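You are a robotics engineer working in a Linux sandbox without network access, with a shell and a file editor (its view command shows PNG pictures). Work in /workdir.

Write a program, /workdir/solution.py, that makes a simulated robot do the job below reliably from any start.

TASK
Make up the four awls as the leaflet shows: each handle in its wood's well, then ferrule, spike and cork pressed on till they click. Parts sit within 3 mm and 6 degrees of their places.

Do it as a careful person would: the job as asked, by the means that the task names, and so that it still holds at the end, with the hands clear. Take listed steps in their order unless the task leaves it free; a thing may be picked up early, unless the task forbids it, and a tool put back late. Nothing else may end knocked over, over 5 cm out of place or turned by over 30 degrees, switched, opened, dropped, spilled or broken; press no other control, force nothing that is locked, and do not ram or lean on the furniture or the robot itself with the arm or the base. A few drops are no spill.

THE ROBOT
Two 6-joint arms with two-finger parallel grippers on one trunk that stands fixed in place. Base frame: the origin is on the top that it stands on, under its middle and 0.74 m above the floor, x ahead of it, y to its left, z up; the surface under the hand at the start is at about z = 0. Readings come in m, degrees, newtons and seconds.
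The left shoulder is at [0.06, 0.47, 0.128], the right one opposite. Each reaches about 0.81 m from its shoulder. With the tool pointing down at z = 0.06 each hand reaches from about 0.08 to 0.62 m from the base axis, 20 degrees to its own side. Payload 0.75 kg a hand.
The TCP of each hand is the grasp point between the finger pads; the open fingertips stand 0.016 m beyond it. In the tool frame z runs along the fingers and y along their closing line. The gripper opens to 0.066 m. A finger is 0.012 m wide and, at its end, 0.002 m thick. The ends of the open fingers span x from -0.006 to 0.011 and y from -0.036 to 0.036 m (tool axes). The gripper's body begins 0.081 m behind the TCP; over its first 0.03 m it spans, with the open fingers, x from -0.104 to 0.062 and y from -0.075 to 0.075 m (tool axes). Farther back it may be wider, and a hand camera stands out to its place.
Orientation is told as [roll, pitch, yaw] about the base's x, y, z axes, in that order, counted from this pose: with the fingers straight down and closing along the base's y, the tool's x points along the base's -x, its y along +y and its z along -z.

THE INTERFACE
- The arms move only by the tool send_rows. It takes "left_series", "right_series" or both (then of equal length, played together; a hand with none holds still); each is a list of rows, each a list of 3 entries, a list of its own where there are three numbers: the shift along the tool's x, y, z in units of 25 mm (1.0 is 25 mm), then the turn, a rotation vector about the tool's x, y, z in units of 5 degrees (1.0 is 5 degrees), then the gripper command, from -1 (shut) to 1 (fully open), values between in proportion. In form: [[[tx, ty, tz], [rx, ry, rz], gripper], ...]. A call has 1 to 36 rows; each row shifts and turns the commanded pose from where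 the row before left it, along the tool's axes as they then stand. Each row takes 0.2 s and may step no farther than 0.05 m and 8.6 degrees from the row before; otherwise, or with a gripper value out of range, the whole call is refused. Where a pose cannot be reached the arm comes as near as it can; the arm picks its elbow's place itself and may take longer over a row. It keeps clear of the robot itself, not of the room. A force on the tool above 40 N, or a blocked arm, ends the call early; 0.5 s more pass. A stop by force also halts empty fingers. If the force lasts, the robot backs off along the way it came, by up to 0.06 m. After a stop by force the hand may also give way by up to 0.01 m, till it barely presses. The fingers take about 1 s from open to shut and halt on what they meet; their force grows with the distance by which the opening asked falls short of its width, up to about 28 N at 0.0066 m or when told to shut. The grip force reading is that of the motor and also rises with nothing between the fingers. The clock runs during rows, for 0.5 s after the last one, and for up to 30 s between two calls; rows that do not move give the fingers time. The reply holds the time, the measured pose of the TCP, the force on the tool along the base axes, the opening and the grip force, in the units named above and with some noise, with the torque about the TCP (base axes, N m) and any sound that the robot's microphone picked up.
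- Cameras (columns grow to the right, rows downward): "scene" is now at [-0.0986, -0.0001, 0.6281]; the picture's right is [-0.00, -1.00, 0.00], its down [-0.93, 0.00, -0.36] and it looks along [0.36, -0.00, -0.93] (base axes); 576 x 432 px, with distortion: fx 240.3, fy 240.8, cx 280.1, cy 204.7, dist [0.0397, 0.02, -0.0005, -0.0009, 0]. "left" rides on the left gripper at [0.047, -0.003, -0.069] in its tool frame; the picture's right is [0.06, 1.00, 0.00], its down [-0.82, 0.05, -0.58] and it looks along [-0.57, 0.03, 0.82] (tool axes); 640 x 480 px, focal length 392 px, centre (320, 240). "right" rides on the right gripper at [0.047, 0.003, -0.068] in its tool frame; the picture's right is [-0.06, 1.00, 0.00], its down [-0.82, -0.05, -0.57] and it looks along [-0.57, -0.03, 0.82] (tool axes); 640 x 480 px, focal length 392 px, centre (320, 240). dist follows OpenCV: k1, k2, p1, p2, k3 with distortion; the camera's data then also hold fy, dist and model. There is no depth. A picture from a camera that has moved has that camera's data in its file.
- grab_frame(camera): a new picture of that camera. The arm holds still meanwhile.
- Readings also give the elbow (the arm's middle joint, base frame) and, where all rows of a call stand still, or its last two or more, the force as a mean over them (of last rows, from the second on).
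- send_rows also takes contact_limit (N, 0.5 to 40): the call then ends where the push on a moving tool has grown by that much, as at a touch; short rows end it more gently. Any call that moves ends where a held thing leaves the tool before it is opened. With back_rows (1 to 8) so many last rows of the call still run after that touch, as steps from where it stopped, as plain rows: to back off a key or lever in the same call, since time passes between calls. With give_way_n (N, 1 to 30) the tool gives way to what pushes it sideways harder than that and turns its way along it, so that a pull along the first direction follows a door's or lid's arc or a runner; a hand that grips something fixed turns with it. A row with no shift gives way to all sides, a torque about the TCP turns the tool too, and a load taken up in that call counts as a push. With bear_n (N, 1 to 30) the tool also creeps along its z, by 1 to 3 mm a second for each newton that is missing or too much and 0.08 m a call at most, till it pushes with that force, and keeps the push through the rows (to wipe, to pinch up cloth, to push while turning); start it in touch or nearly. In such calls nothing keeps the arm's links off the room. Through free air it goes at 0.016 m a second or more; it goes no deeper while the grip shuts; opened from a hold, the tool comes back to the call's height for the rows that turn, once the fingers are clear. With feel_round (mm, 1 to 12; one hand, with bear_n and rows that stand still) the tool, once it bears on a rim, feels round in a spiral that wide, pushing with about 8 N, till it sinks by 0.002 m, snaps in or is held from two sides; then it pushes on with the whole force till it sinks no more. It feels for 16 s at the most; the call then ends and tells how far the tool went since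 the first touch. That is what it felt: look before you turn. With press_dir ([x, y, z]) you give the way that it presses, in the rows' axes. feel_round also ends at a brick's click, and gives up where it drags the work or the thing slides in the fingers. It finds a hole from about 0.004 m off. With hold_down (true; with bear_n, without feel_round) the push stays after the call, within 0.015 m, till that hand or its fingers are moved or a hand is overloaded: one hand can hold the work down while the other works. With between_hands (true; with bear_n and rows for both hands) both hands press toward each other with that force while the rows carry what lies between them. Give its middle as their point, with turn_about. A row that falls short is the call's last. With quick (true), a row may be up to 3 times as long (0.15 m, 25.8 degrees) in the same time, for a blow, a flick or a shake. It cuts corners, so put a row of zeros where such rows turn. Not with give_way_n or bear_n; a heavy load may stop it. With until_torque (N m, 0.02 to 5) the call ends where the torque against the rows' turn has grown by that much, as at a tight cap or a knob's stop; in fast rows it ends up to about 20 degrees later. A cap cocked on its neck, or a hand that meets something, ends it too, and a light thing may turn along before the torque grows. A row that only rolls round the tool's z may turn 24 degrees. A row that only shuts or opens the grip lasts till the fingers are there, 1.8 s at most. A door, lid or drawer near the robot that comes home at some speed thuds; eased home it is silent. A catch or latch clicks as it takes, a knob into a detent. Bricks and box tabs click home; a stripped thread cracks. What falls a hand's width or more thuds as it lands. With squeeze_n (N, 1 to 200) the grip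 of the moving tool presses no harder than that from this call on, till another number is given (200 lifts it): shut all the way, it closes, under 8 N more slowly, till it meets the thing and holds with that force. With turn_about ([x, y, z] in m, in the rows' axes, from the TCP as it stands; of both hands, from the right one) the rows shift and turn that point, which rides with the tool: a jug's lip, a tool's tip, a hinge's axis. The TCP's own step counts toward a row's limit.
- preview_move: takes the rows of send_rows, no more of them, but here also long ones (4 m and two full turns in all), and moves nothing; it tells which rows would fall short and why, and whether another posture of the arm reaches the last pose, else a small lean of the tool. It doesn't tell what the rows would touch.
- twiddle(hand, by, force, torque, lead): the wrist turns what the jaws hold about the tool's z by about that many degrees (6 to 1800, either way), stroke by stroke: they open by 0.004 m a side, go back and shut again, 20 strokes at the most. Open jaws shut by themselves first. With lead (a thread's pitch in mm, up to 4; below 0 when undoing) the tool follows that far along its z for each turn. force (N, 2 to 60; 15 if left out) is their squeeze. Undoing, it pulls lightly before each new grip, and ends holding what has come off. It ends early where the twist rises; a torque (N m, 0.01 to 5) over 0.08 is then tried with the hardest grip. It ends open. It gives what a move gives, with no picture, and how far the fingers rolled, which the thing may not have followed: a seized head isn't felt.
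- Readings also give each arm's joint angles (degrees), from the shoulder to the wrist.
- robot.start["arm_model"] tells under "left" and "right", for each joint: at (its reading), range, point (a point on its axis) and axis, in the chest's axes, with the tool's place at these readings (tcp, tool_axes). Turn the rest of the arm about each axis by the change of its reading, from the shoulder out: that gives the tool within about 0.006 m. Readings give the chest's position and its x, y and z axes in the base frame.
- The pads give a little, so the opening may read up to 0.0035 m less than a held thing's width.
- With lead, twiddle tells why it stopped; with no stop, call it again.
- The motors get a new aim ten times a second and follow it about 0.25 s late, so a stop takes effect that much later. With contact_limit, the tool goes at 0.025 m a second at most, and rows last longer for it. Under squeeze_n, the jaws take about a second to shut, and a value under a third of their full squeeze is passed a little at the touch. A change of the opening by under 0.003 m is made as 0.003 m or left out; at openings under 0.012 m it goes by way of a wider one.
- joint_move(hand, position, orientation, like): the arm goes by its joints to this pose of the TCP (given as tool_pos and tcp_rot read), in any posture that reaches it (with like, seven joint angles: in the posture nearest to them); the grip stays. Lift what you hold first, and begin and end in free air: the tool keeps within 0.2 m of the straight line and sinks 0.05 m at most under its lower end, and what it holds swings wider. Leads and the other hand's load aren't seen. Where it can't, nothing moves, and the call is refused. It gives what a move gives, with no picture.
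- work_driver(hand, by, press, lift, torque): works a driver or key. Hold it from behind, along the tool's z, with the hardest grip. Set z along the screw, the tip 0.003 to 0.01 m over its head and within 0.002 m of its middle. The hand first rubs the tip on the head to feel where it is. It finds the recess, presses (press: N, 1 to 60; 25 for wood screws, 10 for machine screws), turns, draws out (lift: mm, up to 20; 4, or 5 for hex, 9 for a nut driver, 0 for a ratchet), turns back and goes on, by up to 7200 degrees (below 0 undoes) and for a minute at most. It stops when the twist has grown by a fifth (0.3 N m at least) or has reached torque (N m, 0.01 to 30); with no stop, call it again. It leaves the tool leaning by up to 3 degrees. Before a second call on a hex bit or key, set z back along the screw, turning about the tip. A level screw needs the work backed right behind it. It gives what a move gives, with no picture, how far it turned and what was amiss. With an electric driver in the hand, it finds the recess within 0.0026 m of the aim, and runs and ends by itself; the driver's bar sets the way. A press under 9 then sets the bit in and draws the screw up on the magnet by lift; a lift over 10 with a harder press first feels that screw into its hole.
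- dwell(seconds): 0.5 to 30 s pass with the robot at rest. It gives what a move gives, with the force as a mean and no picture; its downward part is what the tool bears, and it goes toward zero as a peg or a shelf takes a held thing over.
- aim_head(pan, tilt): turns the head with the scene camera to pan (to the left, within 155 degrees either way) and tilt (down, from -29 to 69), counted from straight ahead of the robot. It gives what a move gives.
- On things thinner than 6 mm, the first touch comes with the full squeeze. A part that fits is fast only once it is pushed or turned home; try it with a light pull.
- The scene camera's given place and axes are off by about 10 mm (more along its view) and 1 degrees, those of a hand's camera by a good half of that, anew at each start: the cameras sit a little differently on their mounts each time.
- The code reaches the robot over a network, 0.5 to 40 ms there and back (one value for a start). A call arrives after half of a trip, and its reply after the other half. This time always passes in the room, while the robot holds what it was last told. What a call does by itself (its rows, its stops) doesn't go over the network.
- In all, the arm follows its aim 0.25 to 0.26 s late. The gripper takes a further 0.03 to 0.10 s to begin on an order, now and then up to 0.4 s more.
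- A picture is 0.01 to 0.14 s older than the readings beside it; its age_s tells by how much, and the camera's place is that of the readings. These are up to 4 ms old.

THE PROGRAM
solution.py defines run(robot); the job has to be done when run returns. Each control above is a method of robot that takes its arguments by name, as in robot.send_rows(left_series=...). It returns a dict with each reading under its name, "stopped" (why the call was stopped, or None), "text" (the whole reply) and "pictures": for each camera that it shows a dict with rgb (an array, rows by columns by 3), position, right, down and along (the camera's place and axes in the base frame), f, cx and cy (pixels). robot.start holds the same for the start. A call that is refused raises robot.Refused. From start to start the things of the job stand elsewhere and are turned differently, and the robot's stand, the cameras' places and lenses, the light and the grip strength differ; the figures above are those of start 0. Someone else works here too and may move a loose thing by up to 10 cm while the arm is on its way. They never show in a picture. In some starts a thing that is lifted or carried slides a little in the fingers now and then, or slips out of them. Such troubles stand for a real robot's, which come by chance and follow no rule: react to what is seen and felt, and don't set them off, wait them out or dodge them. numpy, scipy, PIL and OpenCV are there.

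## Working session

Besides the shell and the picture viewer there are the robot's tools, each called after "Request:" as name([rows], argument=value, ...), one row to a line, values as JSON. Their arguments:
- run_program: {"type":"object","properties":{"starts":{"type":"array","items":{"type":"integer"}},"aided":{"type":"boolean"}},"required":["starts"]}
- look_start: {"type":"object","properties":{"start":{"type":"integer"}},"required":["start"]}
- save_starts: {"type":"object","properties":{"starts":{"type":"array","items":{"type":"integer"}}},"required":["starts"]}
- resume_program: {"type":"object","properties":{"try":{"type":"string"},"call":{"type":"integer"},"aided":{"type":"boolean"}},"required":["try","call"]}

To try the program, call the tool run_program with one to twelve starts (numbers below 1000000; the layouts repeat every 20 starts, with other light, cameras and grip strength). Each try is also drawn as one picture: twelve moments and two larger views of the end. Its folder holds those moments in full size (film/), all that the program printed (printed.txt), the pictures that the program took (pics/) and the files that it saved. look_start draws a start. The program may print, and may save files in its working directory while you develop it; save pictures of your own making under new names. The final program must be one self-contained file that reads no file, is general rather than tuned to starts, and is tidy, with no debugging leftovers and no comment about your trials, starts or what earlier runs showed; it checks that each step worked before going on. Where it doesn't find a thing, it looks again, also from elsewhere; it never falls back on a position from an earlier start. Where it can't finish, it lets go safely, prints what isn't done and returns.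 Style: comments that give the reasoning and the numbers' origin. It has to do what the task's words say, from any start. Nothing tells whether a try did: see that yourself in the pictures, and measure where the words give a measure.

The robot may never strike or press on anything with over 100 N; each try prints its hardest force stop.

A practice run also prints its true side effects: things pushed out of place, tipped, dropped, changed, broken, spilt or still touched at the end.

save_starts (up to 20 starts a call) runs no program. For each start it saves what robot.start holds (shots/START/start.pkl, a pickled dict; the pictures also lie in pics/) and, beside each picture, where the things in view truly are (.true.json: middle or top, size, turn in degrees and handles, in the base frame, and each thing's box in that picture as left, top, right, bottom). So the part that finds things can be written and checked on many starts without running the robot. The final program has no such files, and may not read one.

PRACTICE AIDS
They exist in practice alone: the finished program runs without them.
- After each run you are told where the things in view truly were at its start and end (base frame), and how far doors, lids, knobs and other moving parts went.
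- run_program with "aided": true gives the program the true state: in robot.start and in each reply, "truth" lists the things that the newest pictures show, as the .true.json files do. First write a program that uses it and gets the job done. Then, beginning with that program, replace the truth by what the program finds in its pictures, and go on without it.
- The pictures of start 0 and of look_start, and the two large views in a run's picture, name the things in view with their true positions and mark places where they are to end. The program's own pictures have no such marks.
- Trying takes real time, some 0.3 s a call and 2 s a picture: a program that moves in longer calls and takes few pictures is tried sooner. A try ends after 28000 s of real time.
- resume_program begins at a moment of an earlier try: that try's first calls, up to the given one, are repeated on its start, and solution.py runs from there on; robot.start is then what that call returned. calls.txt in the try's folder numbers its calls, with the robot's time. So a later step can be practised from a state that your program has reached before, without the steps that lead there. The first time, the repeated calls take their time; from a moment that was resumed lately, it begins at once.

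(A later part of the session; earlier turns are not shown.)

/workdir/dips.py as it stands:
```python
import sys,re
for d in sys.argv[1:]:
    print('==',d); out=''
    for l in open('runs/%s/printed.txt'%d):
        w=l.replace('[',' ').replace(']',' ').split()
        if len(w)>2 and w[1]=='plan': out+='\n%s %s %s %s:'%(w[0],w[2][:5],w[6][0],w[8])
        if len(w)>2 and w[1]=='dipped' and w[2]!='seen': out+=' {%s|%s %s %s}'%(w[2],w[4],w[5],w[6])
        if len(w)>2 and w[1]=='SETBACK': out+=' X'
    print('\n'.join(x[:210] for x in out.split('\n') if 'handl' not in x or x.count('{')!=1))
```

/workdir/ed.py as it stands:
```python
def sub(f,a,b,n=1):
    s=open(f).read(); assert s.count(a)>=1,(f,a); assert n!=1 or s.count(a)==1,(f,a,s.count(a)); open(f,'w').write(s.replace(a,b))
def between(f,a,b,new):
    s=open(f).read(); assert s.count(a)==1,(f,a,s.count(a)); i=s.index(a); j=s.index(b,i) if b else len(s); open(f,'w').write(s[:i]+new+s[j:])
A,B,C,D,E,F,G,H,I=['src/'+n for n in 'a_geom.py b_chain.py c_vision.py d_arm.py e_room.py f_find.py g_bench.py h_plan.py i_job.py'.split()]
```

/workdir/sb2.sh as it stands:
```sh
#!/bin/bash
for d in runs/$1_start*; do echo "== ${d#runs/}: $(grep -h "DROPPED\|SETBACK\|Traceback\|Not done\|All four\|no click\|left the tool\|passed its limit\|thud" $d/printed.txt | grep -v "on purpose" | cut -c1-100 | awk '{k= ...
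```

Request:
run_program(starts=[52,53,54,55,56,57,58,59,60,62,64,66], aided=true)

```text
start 52: the program ran to its end; ended at 1637 s after 856 calls; force stops 0; side effects: none; picture: runs/042_start52/film.png
truly, at the start (base frame, m): blackwood handle middle [0.555, 0.361, 0.04], turned -131.0 degrees; boxwood handle middle [0.204, 0.206, 0.04], turned 152.0 degrees; padauk handle middle [0.336, 0.469, 0.04], turned -163.0 degrees; purpleheart handle middle [0.226, 0.374, 0.04], turned 87.0 degrees; brass ferrule middle [0.153, 0.291, 0.007], turned 74.0 degrees; steel spike middle [0.381, -0.082, 0.052], turned 83.0 degrees; cork guard middle [0.225, -0.189, 0.008], turned 13.0 degrees; brass ferrule middle [0.365, 0.32, 0.007], turned 24.0 degrees; steel spike middle [0.376, -0.121, 0.052], turned 83.0 degrees; cork guard middle [0.198, -0.104, 0.008], turned 179.0 degrees; brass ferrule middle [0.272, -0.048, 0.007], turned -157.0 degrees; steel spike middle [0.371, -0.161, 0.052], turned 83.0 degrees; cork guard middle [0.137, -0.024, 0.008], turned -41.0 degrees; brass ferrule middle [0.307, 0.408, 0.007], turned 30.0 degrees; steel spike middle [0.366, -0.201, 0.052], turned 83.0 degrees; cork guard middle [0.186, -0.274, 0.008], turned -176.0 degrees
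truly, at the end (base frame, m): blackwood handle middle [0.318, 0.236, 0.05], turned 37.0 degrees; boxwood handle middle [0.318, 0.172, 0.05], turned 166.0 degrees; padauk handle middle [0.318, 0.108, 0.05], turned -114.0 degrees; purpleheart handle middle [0.318, 0.044, 0.05], turned 58.0 degrees; brass ferrule middle [0.318, 0.108, 0.083], turned 37.0 degrees; steel spike middle [0.318, 0.236, 0.112], turned 100.0 degrees; cork guard middle [0.318, 0.044, 0.153], turned -70.0 degrees; brass ferrule middle [0.318, 0.172, 0.083], turned 65.0 degrees; steel spike middle [0.318, 0.172, 0.112], turned 115.0 degrees; cork guard middle [0.318, 0.236, 0.153], turned 51.0 degrees; brass ferrule middle [0.318, 0.044, 0.083], turned -138.0 degrees; steel spike middle [0.318, 0.044, 0.112], turned 106.0 degrees; cork guard middle [0.318, 0.108, 0.153], turned -79.0 degrees; brass ferrule middle [0.318, 0.236, 0.083], turned -1.0 degrees; steel spike middle [0.318, 0.108, 0.112], turned 81.0 degrees; cork guard middle [0.318, 0.172, 0.153], turned 162.0 degrees

start 53: the program ran to its end; ended at 1693 s after 879 calls; force stops 0; side effects: none; picture: runs/042_start53/film.png
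truly, at the start (base frame, m): blackwood handle middle [0.132, 0.093, 0.04], turned -131.0 degrees; boxwood handle middle [0.364, -0.016, 0.04], turned -21.0 degrees; padauk handle middle [0.195, 0.157, 0.04], turned 37.0 degrees; purpleheart handle middle [0.264, 0.296, 0.04], turned 110.0 degrees; brass ferrule middle [0.179, -0.127, 0.007], turned -154.0 degrees; steel spike middle [0.244, -0.205, 0.052], turned 89.0 degrees; cork guard middle [0.153, 0.008, 0.008], turned -4.0 degrees; brass ferrule middle [0.355, 0.105, 0.007], turned -92.0 degrees; steel spike middle [0.243, -0.245, 0.052], turned 89.0 degrees; cork guard middle [0.346, -0.088, 0.008], turned 8.0 degrees; brass ferrule middle [0.092, 0.192, 0.007], turned 12.0 degrees; steel spike middle [0.243, -0.285, 0.052], turned 89.0 degrees; cork guard middle [0.145, -0.339, 0.008], turned -135.0 degrees; brass ferrule middle [0.336, -0.139, 0.007], turned -30.0 degrees; steel spike middle [0.242, -0.325, 0.052], turned 89.0 degrees; cork guard middle [0.14, -0.041, 0.008], turned 132.0 degrees
truly, at the end (base frame, m): blackwood handle middle [0.268, 0.086, 0.05], turned -65.0 degrees; boxwood handle middle [0.268, 0.022, 0.05], turned -10.0 degrees; padauk handle middle [0.268, -0.042, 0.05], turned 40.0 degrees; purpleheart handle middle [0.268, -0.106, 0.05], turned 82.0 degrees; brass ferrule middle [0.268, 0.022, 0.083], turned 108.0 degrees; steel spike middle [0.268, -0.042, 0.112], turned 62.0 degrees; cork guard middle [0.268, 0.086, 0.153], turned 37.0 degrees; brass ferrule middle [0.268, -0.042, 0.083], turned -8.0 degrees; cork guard middle [0.268, -0.106, 0.153], turned -35.0 degrees; brass ferrule middle [0.268, 0.086, 0.083], turned 92.0 degrees; steel spike middle [0.268, 0.022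, 0.112], turned 63.0 degrees; cork guard middle [0.268, 0.022, 0.153], turned -44.0 degrees; brass ferrule middle [0.268, -0.106, 0.083], turned -116.0 degrees; cork guard middle [0.268, -0.042, 0.153], turned 71.0 degrees; star knob middle [0.23, -0.62, 0.012], turned 90.0 degrees; drilled spike block middle [0.243, -0.267, 0.014], turned -92.0 degrees

start 54: the program ran to its end; ended at 1696 s after 878 calls; force stops 0; side effects: none; picture: runs/042_start54/film.png
truly, at the start (base frame, m): blackwood handle middle [0.318, 0.258, 0.04], turned 23.0 degrees; boxwood handle middle [0.452, -0.081, 0.04], turned 9.0 degrees; padauk handle middle [0.385, 0.182, 0.04], turned -139.0 degrees; purpleheart handle middle [0.284, 0.419, 0.04], turned 128.0 degrees; brass ferrule middle [0.426, -0.018, 0.007], turned 155.0 degrees; steel spike middle [0.328, -0.255, 0.052], turned 60.0 degrees; cork guard middle [0.137, -0.123, 0.008], turned -175.0 degrees; brass ferrule middle [0.445, 0.06, 0.007], turned -117.0 degrees; steel spike middle [0.308, -0.289, 0.052], turned 60.0 degrees; cork guard middle [0.492, -0.194, 0.008], turned -19.0 degrees; brass ferrule middle [0.16, 0.096, 0.007], turned -131.0 degrees; steel spike middle [0.288, -0.324, 0.052], turned 60.0 degrees; cork guard middle [0.469, -0.132, 0.008], turned -29.0 degrees; brass ferrule middle [0.483, 0.133, 0.007], turned 49.0 degrees; steel spike middle [0.268, -0.358, 0.052], turned 60.0 degrees; cork guard middle [0.554, -0.385, 0.008], turned 123.0 degrees
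truly, at the end (base frame, m): blackwood handle middle [0.368, 0.086, 0.05], turned 8.0 degrees; boxwood handle middle [0.368, 0.022, 0.05], turned 31.0 degrees; padauk handle middle [0.368, -0.042, 0.05], turned 59.0 degrees; purpleheart handle middle [0.368, -0.106, 0.05], turned 32.0 degrees; brass ferrule middle [0.368, -0.106, 0.083], turned 82.0 degrees; steel spike middle [0.368, -0.042, 0.112], turned 67.0 degrees; cork guard middle [0.368, 0.086, 0.153], turned 48.0 degrees; brass ferrule middle [0.368, 0.022, 0.083], turned -171.0 degrees; steel spike middle [0.368, -0.106, 0.112], turned 68.0 degrees; cork guard middle [0.368, 0.022, 0.153], turned 170.0 degrees; brass ferrule middle [0.368, 0.086, 0.083], turned -65.0 degrees; steel spike middle [0.368, 0.022, 0.112], turned 93.0 degrees; cork guard middle [0.368, -0.042, 0.153], turned -158.0 degrees; brass ferrule middle [0.368, -0.042, 0.083], turned 33.0 degrees; steel spike middle [0.368, 0.086, 0.112], turned 49.0 degrees; cork guard middle [0.368, -0.106, 0.153], turned -37.0 degrees

start 55: the program ran to its end; ended at 1629 s after 878 calls; force stops 0; side effects: none; picture: runs/042_start55/film.png
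truly, at the start (base frame, m): blackwood handle middle [0.173, 0.084, 0.04], turned -119.0 degrees; boxwood handle middle [0.293, 0.334, 0.04], turned 151.0 degrees; padauk handle middle [0.212, 0.407, 0.04], turned -23.0 degrees; purpleheart handle middle [0.217, 0.274, 0.04], turned 55.0 degrees; brass ferrule middle [0.217, 0.225, 0.007], turned 20.0 degrees; steel spike middle [0.334, -0.186, 0.052], turned 114.0 degrees; cork guard middle [0.087, -0.267, 0.008], turned 94.0 degrees; brass ferrule middle [0.466, 0.249, 0.007], turned -16.0 degrees; steel spike middle [0.35, -0.222, 0.052], turned 114.0 degrees; cork guard middle [0.091, -0.107, 0.008], turned 115.0 degrees; brass ferrule middle [0.193, 0.178, 0.007], turned 9.0 degrees; steel spike middle [0.366, -0.259, 0.052], turned 114.0 degrees; cork guard middle [0.267, -0.269, 0.008], turned -51.0 degrees; brass ferrule middle [0.215, -0.086, 0.007], turned 119.0 degrees; steel spike middle [0.382, -0.296, 0.052], turned 114.0 degrees; cork guard middle [0.215, -0.163, 0.008], turned 48.0 degrees
truly, at the end (base frame, m): blackwood handle middle [0.318, 0.136, 0.05], turned -62.0 degrees; boxwood handle middle [0.318, 0.072, 0.05], turned 118.0 degrees; padauk handle middle [0.318, 0.008, 0.05], turned -58.0 degrees; purpleheart handle middle [0.318, -0.056, 0.05], turned 48.0 degrees; brass ferrule middle [0.318, 0.072, 0.083], turned 27.0 degrees; steel spike middle [0.318, -0.056, 0.112], turned 122.0 degrees; cork guard middle [0.318, 0.072, 0.153], turned 143.0 degrees; brass ferrule middle [0.318, 0.136, 0.083], turned -36.0 degrees; steel spike middle [0.318, 0.008, 0.112], turned 77.0 degrees; cork guard middle [0.318, -0.056, 0.153], turned -38.0 degrees; brass ferrule middle [0.318, 0.008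, 0.083], turned 22.0 degrees; steel spike middle [0.318, 0.072, 0.112], turned 119.0 degrees; cork guard middle [0.318, 0.008, 0.153], turned -59.0 degrees; brass ferrule middle [0.318, -0.056, 0.083], turned 130.0 degrees; steel spike middle [0.318, 0.136, 0.112], turned 116.0 degrees; cork guard middle [0.318, 0.136, 0.153], turned 42.0 degrees

start 56: the program ran to its end; ended at 1695 s after 885 calls; force stops 0; side effects: none; picture: runs/042_start56/film.png
truly, at the start (base frame, m): blackwood handle middle [0.282, 0.337, 0.04], turned 174.0 degrees; boxwood handle middle [0.185, 0.175, 0.04], turned 102.0 degrees; padauk handle middle [0.308, 0.442, 0.04], turned 144.0 degrees; purpleheart handle middle [0.342, 0.147, 0.04], turned -44.0 degrees; brass ferrule middle [0.371, 0.244, 0.007], turned 60.0 degrees; steel spike middle [0.344, -0.177, 0.052], turned 67.0 degrees; cork guard middle [0.307, 0.028, 0.008], turned -93.0 degrees; brass ferrule middle [0.202, 0.334, 0.007], turned -2.0 degrees; steel spike middle [0.328, -0.214, 0.052], turned 67.0 degrees; cork guard middle [0.346, -0.037, 0.008], turned -120.0 degrees; brass ferrule middle [0.107, 0.153, 0.007], turned 165.0 degrees; steel spike middle [0.313, -0.251, 0.052], turned 67.0 degrees; cork guard middle [0.207, 0.081, 0.008], turned 52.0 degrees; brass ferrule middle [0.321, -0.078, 0.007], turned 28.0 degrees; steel spike middle [0.297, -0.288, 0.052], turned 67.0 degrees; cork guard middle [-0.003, -0.212, 0.008], turned -47.0 degrees
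truly, at the end (base frame, m): blackwood handle middle [0.268, 0.186, 0.05], turned 145.0 degrees; boxwood handle middle [0.268, 0.122, 0.05], turned 116.0 degrees; padauk handle middle [0.268, 0.058, 0.05], turned 98.0 degrees; purpleheart handle middle [0.268, -0.006, 0.05], turned -61.0 degrees; brass ferrule middle [0.268, 0.058, 0.083], turned 47.0 degrees; cork guard middle [0.268, 0.122, 0.153], turned 33.0 degrees; brass ferrule middle [0.268, 0.186, 0.083], turned -7.0 degrees; steel spike middle [0.268, 0.058, 0.112], turned 87.0 degrees; cork guard middle [0.268, -0.006, 0.153], turned -41.0 degrees; brass ferrule middle [0.268, 0.122, 0.083], turned -108.0 degrees; steel spike middle [0.268, 0.122, 0.112], turned 60.0 degrees; cork guard middle [0.268, 0.186, 0.153], turned 40.0 degrees; brass ferrule middle [0.268, -0.006, 0.083], turned -5.0 degrees; steel spike middle [0.268, 0.186, 0.112], turned 67.0 degrees; cork guard middle [0.268, 0.058, 0.153], turned -83.0 degrees; star knob middle [0.23, -0.52, 0.012], turned 90.0 degrees

start 57: the program ran to its end; ended at 1588 s after 831 calls; force stops 0; side effects: none; picture: runs/042_start57/film.png
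truly, at the start (base frame, m): blackwood handle middle [0.268, -0.02, 0.04], turned 104.0 degrees; boxwood handle middle [0.157, 0.172, 0.04], turned 0.0 degrees; padauk handle middle [0.342, 0.201, 0.04], turned 45.0 degrees; purpleheart handle middle [0.221, 0.355, 0.04], turned -158.0 degrees; brass ferrule middle [0.472, 0.09, 0.007], turned -59.0 degrees; steel spike middle [0.37, -0.292, 0.052], turned 130.0 degrees; cork guard middle [0.134, -0.248, 0.008], turned -178.0 degrees; brass ferrule middle [0.264, 0.056, 0.007], turned -121.0 degrees; steel spike middle [0.396, -0.323, 0.052], turned 130.0 degrees; cork guard middle [0.202, -0.1, 0.008], turned 130.0 degrees; brass ferrule middle [0.447, -0.139, 0.007], turned 75.0 degrees; steel spike middle [0.421, -0.354, 0.052], turned 130.0 degrees; cork guard middle [0.124, -0.322, 0.008], turned 171.0 degrees; brass ferrule middle [0.22, -0.014, 0.007], turned -50.0 degrees; steel spike middle [0.447, -0.385, 0.052], turned 130.0 degrees; cork guard middle [0.311, -0.198, 0.008], turned 167.0 degrees
truly, at the end (base frame, m): blackwood handle middle [0.368, 0.086, 0.05], turned 126.0 degrees; boxwood handle middle [0.368, 0.022, 0.05], turned 46.0 degrees; padauk handle middle [0.368, -0.042, 0.05], turned 30.0 degrees; purpleheart handle middle [0.368, -0.106, 0.05], turned -117.0 degrees; brass ferrule middle [0.368, 0.086, 0.083], turned -84.0 degrees; steel spike middle [0.368, 0.086, 0.112], turned -159.0 degrees; cork guard middle [0.368, 0.086, 0.153], turned 50.0 degrees; brass ferrule middle [0.368, 0.022, 0.083], turned -109.0 degrees; steel spike middle [0.368, 0.022, 0.112], turned -162.0 degrees; cork guard middle [0.368, -0.042, 0.153], turned -88.0 degrees; brass ferrule middle [0.368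, -0.042, 0.083], turned 12.0 degrees; cork guard middle [0.368, -0.106, 0.153], turned -57.0 degrees; brass ferrule middle [0.368, -0.106, 0.083], turned -72.0 degrees; cork guard middle [0.368, 0.022, 0.153], turned -73.0 degrees; star knob middle [0.33, -0.62, 0.012], turned 90.0 degrees; drilled spike block middle [0.407, -0.34, 0.014], turned -50.0 degrees

start 58: the program ran to its end; ended at 1598 s after 829 calls; force stops 0; side effects: none; picture: runs/042_start58/film.png
truly, at the start (base frame, m): blackwood handle middle [0.418, 0.41, 0.04], turned 47.0 degrees; boxwood handle middle [0.273, 0.134, 0.04], turned 165.0 degrees; padauk handle middle [0.204, 0.238, 0.04], turned -168.0 degrees; purpleheart handle middle [0.135, 0.082, 0.04], turned -154.0 degrees; brass ferrule middle [0.39, 0.254, 0.007], turned 65.0 degrees; steel spike middle [0.314, -0.238, 0.052], turned 108.0 degrees; cork guard middle [0.253, 0.216, 0.008], turned -89.0 degrees; brass ferrule middle [0.404, 0.361, 0.007], turned -83.0 degrees; steel spike middle [0.326, -0.276, 0.052], turned 108.0 degrees; cork guard middle [0.541, -0.355, 0.008], turned -1.0 degrees; brass ferrule middle [0.328, 0.286, 0.007], turned -19.0 degrees; steel spike middle [0.339, -0.314, 0.052], turned 108.0 degrees; cork guard middle [0.228, 0.008, 0.008], turned -39.0 degrees; brass ferrule middle [0.233, -0.245, 0.007], turned 139.0 degrees; steel spike middle [0.352, -0.352, 0.052], turned 108.0 degrees; cork guard middle [0.099, -0.091, 0.008], turned 11.0 degrees
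truly, at the end (base frame, m): blackwood handle middle [0.368, 0.086, 0.05], turned 6.0 degrees; boxwood handle middle [0.368, 0.022, 0.05], turned 162.0 degrees; padauk handle middle [0.368, -0.042, 0.05], turned -174.0 degrees; purpleheart handle middle [0.368, -0.106, 0.05], turned -111.0 degrees; brass ferrule middle [0.368, -0.042, 0.083], turned 39.0 degrees; steel spike middle [0.368, -0.106, 0.112], turned 124.0 degrees; cork guard middle [0.368, 0.022, 0.153], turned 151.0 degrees; brass ferrule middle [0.368, 0.022, 0.083], turned -120.0 degrees; steel spike middle [0.368, -0.042, 0.112], turned 68.0 degrees; cork guard middle [0.368, 0.086, 0.153], turned -157.0 degrees; brass ferrule middle [0.368, 0.086, 0.083], turned -27.0 degrees; steel spike middle [0.368, 0.022, 0.112], turned 103.0 degrees; cork guard middle [0.368, -0.106, 0.153], turned -57.0 degrees; brass ferrule middle [0.368, -0.106, 0.083], turned 55.0 degrees; steel spike middle [0.368, 0.086, 0.112], turned 111.0 degrees; cork guard middle [0.368, -0.042, 0.153], turned -59.0 degrees

start 59: the program ran to its end; ended at 1654 s after 871 calls; force stops 0; side effects: none; picture: runs/042_start59/film.png
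truly, at the start (base frame, m): blackwood handle middle [0.356, 0.257, 0.04], turned 10.0 degrees; boxwood handle middle [0.111, 0.132, 0.04], turned 124.0 degrees; padauk handle middle [0.204, 0.365, 0.04], turned 63.0 degrees; purpleheart handle middle [0.146, 0.058, 0.04], turned 66.0 degrees; brass ferrule middle [0.053, 0.321, 0.007], turned 164.0 degrees; steel spike middle [0.367, -0.04, 0.052], turned 57.0 degrees; cork guard middle [0.084, -0.21, 0.008], turned 26.0 degrees; brass ferrule middle [0.141, -0.155, 0.007], turned 62.0 degrees; steel spike middle [0.345, -0.074, 0.052], turned 57.0 degrees; cork guard middle [0.351, 0.149, 0.008], turned -44.0 degrees; brass ferrule middle [0.372, 0.106, 0.007], turned 160.0 degrees; steel spike middle [0.324, -0.107, 0.052], turned 57.0 degrees; cork guard middle [0.033, -0.291, 0.008], turned 41.0 degrees; brass ferrule middle [0.343, -0.218, 0.007], turned -179.0 degrees; steel spike middle [0.302, -0.141, 0.052], turned 57.0 degrees; cork guard middle [0.187, -0.096, 0.008], turned 167.0 degrees
truly, at the end (base frame, m): blackwood handle middle [0.268, 0.186, 0.05], turned 10.0 degrees; boxwood handle middle [0.268, 0.122, 0.05], turned 61.0 degrees; padauk handle middle [0.268, 0.058, 0.05], turned 39.0 degrees; purpleheart handle middle [0.268, -0.006, 0.05], turned 147.0 degrees; brass ferrule middle [0.268, 0.186, 0.083], turned -110.0 degrees; cork guard middle [0.268, 0.058, 0.153], turned -79.0 degrees; brass ferrule middle [0.268, 0.058, 0.083], turned 12.0 degrees; steel spike middle [0.268, 0.122, 0.112], turned 106.0 degrees; cork guard middle [0.268, 0.186, 0.153], turned 32.0 degrees; brass ferrule middle [0.268, 0.122, 0.083], turned -113.0 degrees; cork guard middle [0.268, -0.006, 0.153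], turned -76.0 degrees; brass ferrule middle [0.268, -0.006, 0.083], turned -119.0 degrees; steel spike middle [0.268, 0.058, 0.112], turned 81.0 degrees; cork guard middle [0.268, 0.122, 0.153], turned -72.0 degrees; star knob middle [0.23, -0.52, 0.012], turned 90.0 degrees; padauk segment middle [0.225, -0.625, 0.011], turned -93.0 degrees

start 60: the program ran to its end; ended at 1512 s after 806 calls; force stops 0; side effects: none; picture: runs/042_start60/film.png
truly, at the start (base frame, m): blackwood handle middle [0.153, 0.104, 0.04], turned 146.0 degrees; boxwood handle middle [0.339, 0.286, 0.04], turned 69.0 degrees; padauk handle middle [0.1, 0.201, 0.04], turned -155.0 degrees; purpleheart handle middle [0.224, 0.299, 0.04], turned 80.0 degrees; brass ferrule middle [0.456, 0.331, 0.007], turned -29.0 degrees; steel spike middle [0.394, -0.154, 0.052], turned 87.0 degrees; cork guard middle [0.25, -0.162, 0.008], turned -45.0 degrees; brass ferrule middle [0.187, 0.167, 0.007], turned -120.0 degrees; steel spike middle [0.392, -0.194, 0.052], turned 87.0 degrees; cork guard middle [0.386, -0.344, 0.008], turned 2.0 degrees; brass ferrule middle [0.223, 0.214, 0.007], turned -41.0 degrees; steel spike middle [0.391, -0.234, 0.052], turned 87.0 degrees; cork guard middle [0.088, -0.09, 0.008], turned -7.0 degrees; brass ferrule middle [0.253, -0.239, 0.007], turned 32.0 degrees; steel spike middle [0.389, -0.274, 0.052], turned 87.0 degrees; cork guard middle [0.187, 0.014, 0.008], turned 167.0 degrees
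truly, at the end (base frame, m): blackwood handle middle [0.318, 0.136, 0.05], turned -143.0 degrees; boxwood handle middle [0.318, 0.072, 0.05], turned 42.0 degrees; padauk handle middle [0.318, 0.008, 0.05], turned -77.0 degrees; purpleheart handle middle [0.318, -0.056, 0.05], turned 64.0 degrees; brass ferrule middle [0.318, 0.072, 0.083], turned 152.0 degrees; cork guard middle [0.318, -0.056, 0.153], turned -39.0 degrees; brass ferrule middle [0.318, 0.136, 0.083], turned -100.0 degrees; steel spike middle [0.318, 0.008, 0.112], turned 57.0 degrees; cork guard middle [0.318, 0.072, 0.153], turned -71.0 degrees; brass ferrule middle [0.318, 0.008, 0.083], turned -25.0 degrees; steel spike middle [0.318, 0.072, 0.112], turned 106.0 degrees; cork guard middle [0.318, 0.008, 0.153], turned -139.0 degrees; brass ferrule middle [0.318, -0.056, 0.083], turned 36.0 degrees; cork guard middle [0.318, 0.136, 0.153], turned 93.0 degrees; star knob middle [0.28, -0.57, 0.012], turned 90.0 degrees; padauk segment middle [0.275, -0.675, 0.011], turned -93.0 degrees

start 62: the program ran to its end; ended at 1637 s after 857 calls; force stops 0; side effects: none; picture: runs/042_start62/film.png
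truly, at the start (base frame, m): blackwood handle middle [0.162, 0.32, 0.04], turned -168.0 degrees; boxwood handle middle [0.313, 0.064, 0.04], turned -12.0 degrees; padauk handle middle [0.095, 0.012, 0.04], turned -90.0 degrees; purpleheart handle middle [0.002, 0.2, 0.04], turned -27.0 degrees; brass ferrule middle [0.282, -0.105, 0.007], turned -31.0 degrees; steel spike middle [0.311, -0.225, 0.052], turned 91.0 degrees; cork guard middle [0.32, 0.008, 0.008], turned 112.0 degrees; brass ferrule middle [0.271, 0.216, 0.007], turned -88.0 degrees; steel spike middle [0.312, -0.265, 0.052], turned 91.0 degrees; cork guard middle [0.218, -0.412, 0.008], turned 157.0 degrees; brass ferrule middle [0.09, -0.072, 0.007], turned 120.0 degrees; steel spike middle [0.312, -0.305, 0.052], turned 91.0 degrees; cork guard middle [0.302, -0.167, 0.008], turned -133.0 degrees; brass ferrule middle [0.176, 0.173, 0.007], turned -180.0 degrees; steel spike middle [0.313, -0.345, 0.052], turned 91.0 degrees; cork guard middle [0.238, -0.191, 0.008], turned 171.0 degrees
truly, at the end (base frame, m): blackwood handle middle [0.218, 0.086, 0.05], turned 177.0 degrees; boxwood handle middle [0.218, 0.022, 0.05], turned -7.0 degrees; padauk handle middle [0.218, -0.042, 0.05], turned -101.0 degrees; purpleheart handle middle [0.218, -0.106, 0.05], turned 16.0 degrees; brass ferrule middle [0.218, -0.106, 0.083], turned -132.0 degrees; steel spike middle [0.218, -0.042, 0.112], turned 66.0 degrees; cork guard middle [0.218, 0.086, 0.153], turned 77.0 degrees; brass ferrule middle [0.218, 0.022, 0.083], turned -100.0 degrees; steel spike middle [0.218, -0.106, 0.112], turned 99.0 degrees; cork guard middle [0.218, -0.106, 0.153], turned -38.0 degrees; brass ferrule middle [0.218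, -0.042, 0.083], turned 72.0 degrees; steel spike middle [0.218, 0.022, 0.112], turned 102.0 degrees; cork guard middle [0.218, 0.022, 0.153], turned -30.0 degrees; brass ferrule middle [0.218, 0.086, 0.083], turned 177.0 degrees; steel spike middle [0.218, 0.086, 0.112], turned 146.0 degrees; cork guard middle [0.218, -0.042, 0.153], turned -37.0 degrees

start 64: the program ran to its end; ended at 1505 s after 810 calls; force stops 0; side effects: none; picture: runs/042_start64/film.png
truly, at the start (base frame, m): blackwood handle middle [0.371, 0.37, 0.04], turned 41.0 degrees; boxwood handle middle [0.172, 0.138, 0.04], turned 85.0 degrees; padauk handle middle [0.015, 0.144, 0.04], turned -132.0 degrees; purpleheart handle middle [0.295, 0.307, 0.04], turned 160.0 degrees; brass ferrule middle [0.377, 0.074, 0.007], turned 132.0 degrees; steel spike middle [0.227, -0.166, 0.052], turned 83.0 degrees; cork guard middle [0.039, -0.21, 0.008], turned -43.0 degrees; brass ferrule middle [0.178, -0.029, 0.007], turned -111.0 degrees; steel spike middle [0.222, -0.205, 0.052], turned 83.0 degrees; cork guard middle [0.282, -0.123, 0.008], turned 177.0 degrees; brass ferrule middle [0.311, 0.367, 0.007], turned -20.0 degrees; steel spike middle [0.217, -0.245, 0.052], turned 83.0 degrees; cork guard middle [0.383, 0.121, 0.008], turned 107.0 degrees; brass ferrule middle [0.135, 0.286, 0.007], turned 88.0 degrees; steel spike middle [0.212, -0.285, 0.052], turned 83.0 degrees; cork guard middle [0.349, -0.043, 0.008], turned 133.0 degrees
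truly, at the end (base frame, m): blackwood handle middle [0.268, 0.186, 0.05], turned -14.0 degrees; boxwood handle middle [0.268, 0.122, 0.05], turned 96.0 degrees; padauk handle middle [0.268, 0.058, 0.05], turned -115.0 degrees; purpleheart handle middle [0.268, -0.006, 0.05], turned 127.0 degrees; brass ferrule middle [0.268, 0.058, 0.083], turned 158.0 degrees; steel spike middle [0.268, 0.186, 0.112], turned 127.0 degrees; cork guard middle [0.268, 0.058, 0.153], turned -51.0 degrees; brass ferrule middle [0.268, -0.006, 0.083], turned 142.0 degrees; steel spike middle [0.268, -0.006, 0.112], turned 87.0 degrees; cork guard middle [0.268, -0.006, 0.153], turned -96.0 degrees; brass ferrule middle [0.268, 0.122, 0.083], turned -57.0 degrees; steel spike middle [0.268, 0.058, 0.112], turned 88.0 degrees; cork guard middle [0.268, 0.122, 0.153], turned 32.0 degrees; brass ferrule middle [0.268, 0.186, 0.083], turned 109.0 degrees; steel spike middle [0.268, 0.122, 0.112], turned 49.0 degrees; cork guard middle [0.268, 0.186, 0.153], turned 52.0 degrees

start 66: the program ran to its end; ended at 1841 s after 961 calls; force stops 0; side effects: none; picture: runs/042_start66/film.png
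truly, at the start (base frame, m): blackwood handle middle [0.443, 0.298, 0.04], turned 68.0 degrees; boxwood handle middle [0.36, -0.116, 0.04], turned 103.0 degrees; padauk handle middle [0.085, 0.029, 0.04], turned 83.0 degrees; purpleheart handle middle [0.164, 0.342, 0.04], turned 113.0 degrees; brass ferrule middle [0.182, 0.234, 0.007], turned 158.0 degrees; steel spike middle [0.211, -0.251, 0.052], turned 69.0 degrees; cork guard middle [0.31, 0.034, 0.008], turned 71.0 degrees; brass ferrule middle [0.118, 0.193, 0.007], turned -156.0 degrees; steel spike middle [0.197, -0.288, 0.052], turned 69.0 degrees; cork guard middle [0.174, -0.091, 0.008], turned -63.0 degrees; brass ferrule middle [0.181, 0.167, 0.007], turned 115.0 degrees; steel spike middle [0.183, -0.326, 0.052], turned 69.0 degrees; cork guard middle [0.14, -0.136, 0.008], turned -108.0 degrees; brass ferrule middle [0.351, 0.117, 0.007], turned 46.0 degrees; steel spike middle [0.169, -0.363, 0.052], turned 69.0 degrees; cork guard middle [0.349, -0.175, 0.008], turned -73.0 degrees
truly, at the end (base frame, m): blackwood handle middle [0.268, 0.086, 0.05], turned 32.0 degrees; boxwood handle middle [0.268, 0.022, 0.05], turned 130.0 degrees; padauk handle middle [0.268, -0.042, 0.05], turned 121.0 degrees; purpleheart handle middle [0.268, -0.106, 0.05], turned 69.0 degrees; brass ferrule middle [0.268, 0.086, 0.083], turned 160.0 degrees; steel spike middle [0.268, 0.086, 0.112], turned -155.0 degrees; cork guard middle [0.268, 0.086, 0.153], turned 30.0 degrees; brass ferrule middle [0.268, -0.106, 0.083], turned -98.0 degrees; steel spike middle [0.268, 0.022, 0.112], turned 70.0 degrees; cork guard middle [0.268, -0.106, 0.153], turned -56.0 degrees; brass ferrule middle [0.268, -0.042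, 0.083], turned 114.0 degrees; cork guard middle [0.268, 0.022, 0.153], turned -69.0 degrees; brass ferrule middle [0.268, 0.022, 0.083], turned 127.0 degrees; cork guard middle [0.268, -0.042, 0.153], turned -34.0 degrees; star knob middle [0.23, -0.62, 0.012], turned 90.0 degrees; drilled spike block middle [0.189, -0.309, 0.014], turned -111.0 degrees
```

```bash
cd /workdir; ./sb2.sh 042; python dips.py $(cd runs; ls -d 042*) | tail -12; tail -qn2 runs/042_start5[23]/printed.txt | grep spent; cat runs/042_start52/printed.txt | grep woods; ls runs/042_start52 | grep -v "^o[0-9]"
```

```text
== 042_start52: [148] !! stopped in row 7 (left hand): the held thing left the tool; the commanded pose is now the m; Setback: stopped in row 7 (left hand): the held thing left the tool; the commanded pose is now the m; [148] stopped in row 7 (left hand): the held thing left the tool; the commanded pose is now ; OK
== 042_start53: OK
== 042_start54: [167] !! stopped in row 11 (left hand): the held thing left the tool; the commanded pose is now the ; Setback: stopped in row 11 (left hand): the held thing left the tool; the commanded pose is now the ; [167] stopped in row 11 (left hand): the held thing left the tool; the commanded pose is now; OK
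== 042_start55: OK
== 042_start56: OK
== 042_start57: [753] there was no free path; OK
== 042_start58: OK
== 042_start59: [216] an awl did not stand upright; OK
== 042_start60: OK
== 042_start62: [777] there was no free path; OK
== 042_start64: OK
== 042_start66: [171] !! stopped in row 7 (left hand): the held thing left the tool; the commanded pose is now the m; Setback: stopped in row 7 (left hand): the held thing left the tool; the commanded pose is now the m; [171] stopped in row 7 (left hand): the held thing left the tool; the commanded pose is now ; [333] the ferrule was not seen; OK
502 cork l -150:
515 cork l -95:
536 spike r 20: {0|-0.1 -2.0 -5.1}
578 spike r 5: {0|-0.3 -1.4 -5.8}
624 spike r 0: {0|0.3 -0.4 -8.1}
666 spike r -5: {0|-0.2 0.5 -5.2}
709 cork l -45: {0|0.3 0.9 -6.6}
756 cork r -60: {0|0.1 -0.4 -7.4}
804 cork r -80:
825 cork r 55: {0|0.8 -0.2 -8.0}
875 cork r 90:
897 cork r -50: {0|0.3 -1.0 -8.7}
spent 1574 of 1759 s, cpu 123, calls 856, t 1637
spent 1607 of 1798 s, cpu 125, calls 879, t 1693
[57] woods ['BLACKWOOD', 'BOXWOOD', 'PADAUK', 'PURPLEHEART'] rack [312.1 139.2  32.3  -0.2] leaflet [116.7 -31.6 -32.2]
calls.txt
checks.pkl
film
film.png
log.pkl
pics
printed.txt
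solution.py
```

View /workdir/runs/042_start52/film.png

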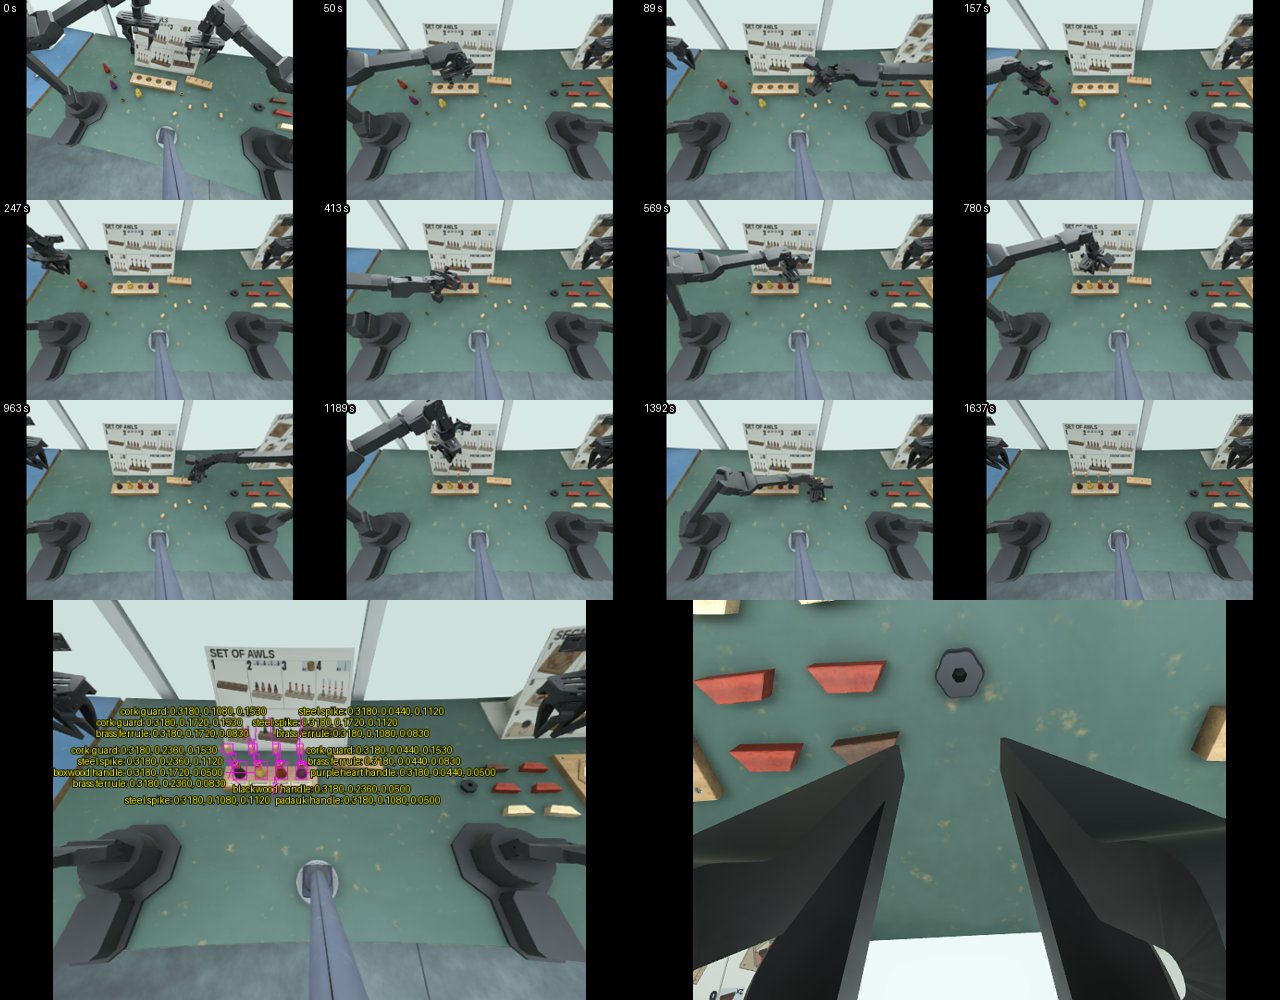

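```bash
cd /workdir && cat mk.sh && wc src/*.py && grep -n "#D" src/[a-i]_*.py | wc -l && cat e5.py && cat devhook.py | head -60
```

```text
#!/bin/bash
cd /workdir && cat src/[a-i]_*.py devhook.py ${1:-e5.py} > solution.py && python -m py_compile solution.py
   102    384   2781 src/a_geom.py
    41    301   2335 src/b_chain.py
   422   2980  22894 src/c_vision.py
   266   1903  14952 src/d_arm.py
   129   1047   7857 src/e_room.py
   366   2988  22800 src/f_find.py
   376   2846  22495 src/g_bench.py
   265   2304  16644 src/h_plan.py
   347   2088  18171 src/i_job.py
  2314  16841 130929 total
39
def run(robot):
    dev_run(robot, lambda job: job.run())


# ======== development only ========
import pickle, time, sys, os, traceback, io, base64
np.set_printoptions(precision=1, suppress=True, linewidth=190, floatmode='fixed')
TW = np.array([1e3, 1e3, 1e3, 57.3, 57.3, 57.3])
DEV = {}
def note(*a):
    r = DEV.get('robot')
    print('[%d]' % r.n if r else '', *[('%.2f' % x if isinstance(x, (float, np.floating)) else x) for x in a], flush=True)
def draw(pic, bodies, blockers, gain=None):
    im = np.clip(pic.rgb[:, :, ::-1] * (gain or min(2.5, 215 / np.percentile(pic.rgb, 95))), 0, 255).astype('u1')
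    for b in bodies:
        col = (0, 0, 255) if isinstance(b, Part) and b.kind is HANDLES else (255, 0, 255) if isinstance(b, Part) else (0, 255, 0)
        px = np.round(pic.outline(b, blockers)[1]).astype(int); im[px[:, 1], px[:, 0]] = col
    return im[::-1, ::-1].copy()
def _names(): return {k: v for k, v in globals().items() if isinstance(v, (type, Kind, Turned, Compound)) and k[0] != '_' and k[0].isupper() and k != 'Rotation'}
def freeze(o):
    ids = {id(v): k for k, v in _names().items()}
    class P(pickle.Pickler):
        def persistent_id(self, x): return 'robot' if isinstance(x, Logged) else ids.get(id(x))
    f = io.BytesIO(); P(f).dump(o); return f.getvalue()
def thaw(data, robot):
    class U(pickle.Unpickler):
        def persistent_load(self, k): return robot if k == 'robot' else globals()[k]
    return U(io.BytesIO(data)).load()
class Abort(BaseException): pass
class Logged:
    """Logs every call; replays a log when there is no real robot."""
    def __init__(self, robot, replay=None, n=0):
        self.real, self.replay, self.n = robot, replay, n
        self.log = {}; self.start = self.last = robot.start if robot else replay[n][2]; self.Refused = getattr(robot, 'Refused', KeyError); self.spent = 0
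        self.log[n] = ('start', {}, {k: v for k, v in self.start.items()}); self.checks = {}; self.truth = []; self.pending = None; self.job = None; self.stop_at = None; DEV['robot'] = self
    def flush(self):
        if self.pending and self.job and self.real:
            n, arm, pic = self.pending; b = self.job.bench
            cv2.imwrite('o%04d.png' % n, draw(pic, [arm.hand, b.rack] + b.parts, b.blockers(arm)), [cv2.IMWRITE_PNG_COMPRESSION, 1])
            for t in self.truth if self.checks else []:
                k = [k for k in STEPS if k.name in t['name']]; key = (t['name'], *np.round(t['centre'], 2))
                if k and key not in DEV.setdefault('odd', []) and min([length(p.middle - t['centre']) for p in b.of_kind(k[0])], default=1) > 0.022:
                    DEV['odd'].append(key); note('TRUTH unmodelled', t['name'], np.array(t['centre']) * 1e3, t['tilt'])
        self.pending = None
    def check(self):
        self.checks[self.n] = freeze(self.job)
    def __getattr__(self, name):
        def call(**kw):
            self.flush(); n = self.n + 1
            if self.real is None:
                if n not in self.replay or self.replay[n][0] != name or n == self.stop_at: raise Abort(n, name)
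                rep = self.replay[n][2]
                for s in rep.get('pictures', {}).values():
                    if isinstance(s['rgb'], bytes): s['rgb'] = cv2.imdecode(np.frombuffer(s['rgb'], 'u1'), 1)
            else:
                t = time.time()
                try: rep = getattr(self.real, name)(**kw)
                except self.Refused as e:
                    note('REFUSED', name, e); raise
                self.spent += time.time() - t
                small = dict(rep); small['pictures'] = {k: dict(s, rgb=cv2.imencode('.png', s['rgb'])[1].tobytes()) for k, s in (rep.get('pictures') or {}).items()} if name == 'grab_frame' else {}
                self.log[n] = (name, kw, small)
```

```bash
cd /workdir && cat src/a_geom.py src/b_chain.py
```

```text
from collections import namedtuple
from contextlib import contextmanager, suppress
from itertools import permutations, product

import cv2
import numpy as np
from scipy.ndimage import gaussian_filter1d
from scipy.optimize import linear_sum_assignment
from scipy.spatial import ConvexHull
from scipy.spatial.distance import cdist
from scipy.spatial.transform import Rotation

MM = 1e-3
DEG = np.pi / 180
UP = np.array([0.0, 0.0, 1.0])
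Y, Z = 1, 2


class Setback(Exception):
    """A step did not go as meant; the caller looks again and tries anew."""


# ---------------------------------------------------------------- poses (4 x 4 matrices, or stacks of them)

def length(v):
    return np.linalg.norm(v, axis=-1)


def unit(v):
    return v / (length(v)[..., None] + 1e-12)


def turn(rotvec):
    return Rotation.from_rotvec(rotvec).as_matrix()


def about(axis, angle):
    """Turns about the y or z axis."""
    R = np.zeros(np.shape(angle) + (3, 3))
    i, j = (axis + 1) % 3, (axis + 2) % 3
    R[..., axis, axis] = 1
    R[..., i, i] = R[..., j, j] = np.cos(angle)
    R[..., j, i], R[..., i, j] = np.sin(angle), -np.sin(angle)
    return R


def pose(p=(0, 0, 0), R=np.eye(3)):
    T = np.zeros(np.broadcast_shapes(np.shape(p)[:-1], R.shape[:-2]) + (4, 4))
    T[..., :3, :3], T[..., :3, 3], T[..., 3, 3] = R, p, 1
    return T


def inverse(T):
    back = np.swapaxes(T[..., :3, :3], -1, -2)
    return pose(-(back @ T[..., :3, 3:])[..., 0], back)


def apply(T, points):
    moved = np.asarray(points, float) @ np.swapaxes(T[..., :3, :3], -1, -2)
    return moved + (T[..., None, :3, 3] if T.ndim > 2 and np.ndim(points) > 1 else T[..., :3, 3])


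def shifted(T, d):
    return pose(T[..., :3, 3] + d, T[..., :3, :3])


def nudged(T, twist):
    """T shifted by twist[:3] and turned about its own origin by twist[3:]."""
    return pose(T[:3, 3] + twist[:3], turn(twist[3:]) @ T[:3, :3])


def twist_to(A, B):
    """The twist with nudged(A, twist) == B."""
    return np.r_[B[:3, 3] - A[:3, 3], Rotation.from_matrix(B[:3, :3] @ A[:3, :3].T).as_rotvec()]


def angle_between(a, b):
    return np.arctan2(length(np.cross(a, b)), np.sum(a * b, -1))


def rotation_onto(a, b):
    """The least turn that takes the direction a to b."""
    return turn(unit(np.cross(a, b)) * angle_between(a, b))


def nearest_rotation(M):
    u, _, vt = np.linalg.svd(M)
    return u @ vt


def heading(azimuth):
    return about(Z, azimuth)[..., 0]


def azimuth_of(v):
    return np.arctan2(v[..., 1], v[..., 0])


def attitude(azimuth, lean):
    """Tool axes with a level closing line. The camera looks toward the azimuth; a positive lean
    swings the fingers that way too, so that the camera hangs under the hand."""
    return about(Z, azimuth) @ about(Y, np.pi - np.asarray(lean))


# ---------------------------------------------------------------- kinematics

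class Chain:
    """One arm, with the lengths of the robot's own model. Its angles are: the bearing of the arm,
    the upper arm's tilt from upright, the elbow's bend, and the wrist's roll, pitch and roll."""

    def __init__(self, model, chest):
        shoulder, elbow, wrist, tcp = np.array([*np.array(model["point"])[[1, 3, 5]], model["tcp"]]) + chest
        self.shoulder = shoulder
        self.upper, self.fore, self.hand = length(elbow - shoulder), length(wrist - elbow), length(tcp - wrist)

    def frames(self, q):
        """The frames that follow each joint, and the places of the elbow and the wrist."""
        frames = [about(Z, q[..., 0])]
        for k, axis in enumerate((Y, Y, Z, Y, Z), 1):
            frames.append(frames[-1] @ about(axis, q[..., k]))
        elbow = self.shoulder + self.upper * frames[1][..., 2]
        return frames, elbow, elbow + self.fore * frames[2][..., 2]

    def forward(self, q):
        frames, _, wrist = self.frames(q)
        return pose(wrist + self.hand * frames[5][..., 2], frames[5])

    def jacobian(self, q, point):
        """The shift of a point that rides with the tool, and the tool's turn, per joint angle."""
        frames, elbow, wrist = self.frames(q)
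        axes = np.array([frame[:, axis] for frame, axis in zip(frames, (Z, Y, Y, Z, Y, Z))])
        places = np.array([self.shoulder, self.shoulder, elbow, wrist, wrist, wrist])
        return np.vstack([np.cross(axes, point - places).T, axes.T])

    def solve(self, T):
        """The angles for a tool pose, elbow up and wrist pitched down. Out of reach, the elbow is straight."""
        to_wrist = T[..., :3, 3] - self.hand * T[..., :3, 2] - self.shoulder
        bend = np.arccos(np.clip((length(to_wrist) ** 2 - self.upper ** 2 - self.fore ** 2) / (2 * self.upper * self.fore), -1, 1))
        tilt = angle_between(to_wrist, UP) - np.arctan2(self.fore * np.sin(bend), self.upper + self.fore * np.cos(bend))
        bearing = azimuth_of(to_wrist)
        R = np.swapaxes(about(Z, bearing) @ about(Y, tilt + bend), -1, -2) @ T[..., :3, :3]
        return np.stack([bearing, tilt, bend, azimuth_of(R[..., 2]), np.arccos(np.clip(R[..., 2, 2], -1, 1)),
                         np.arctan2(R[..., 2, 1], -R[..., 2, 0])], -1)
```

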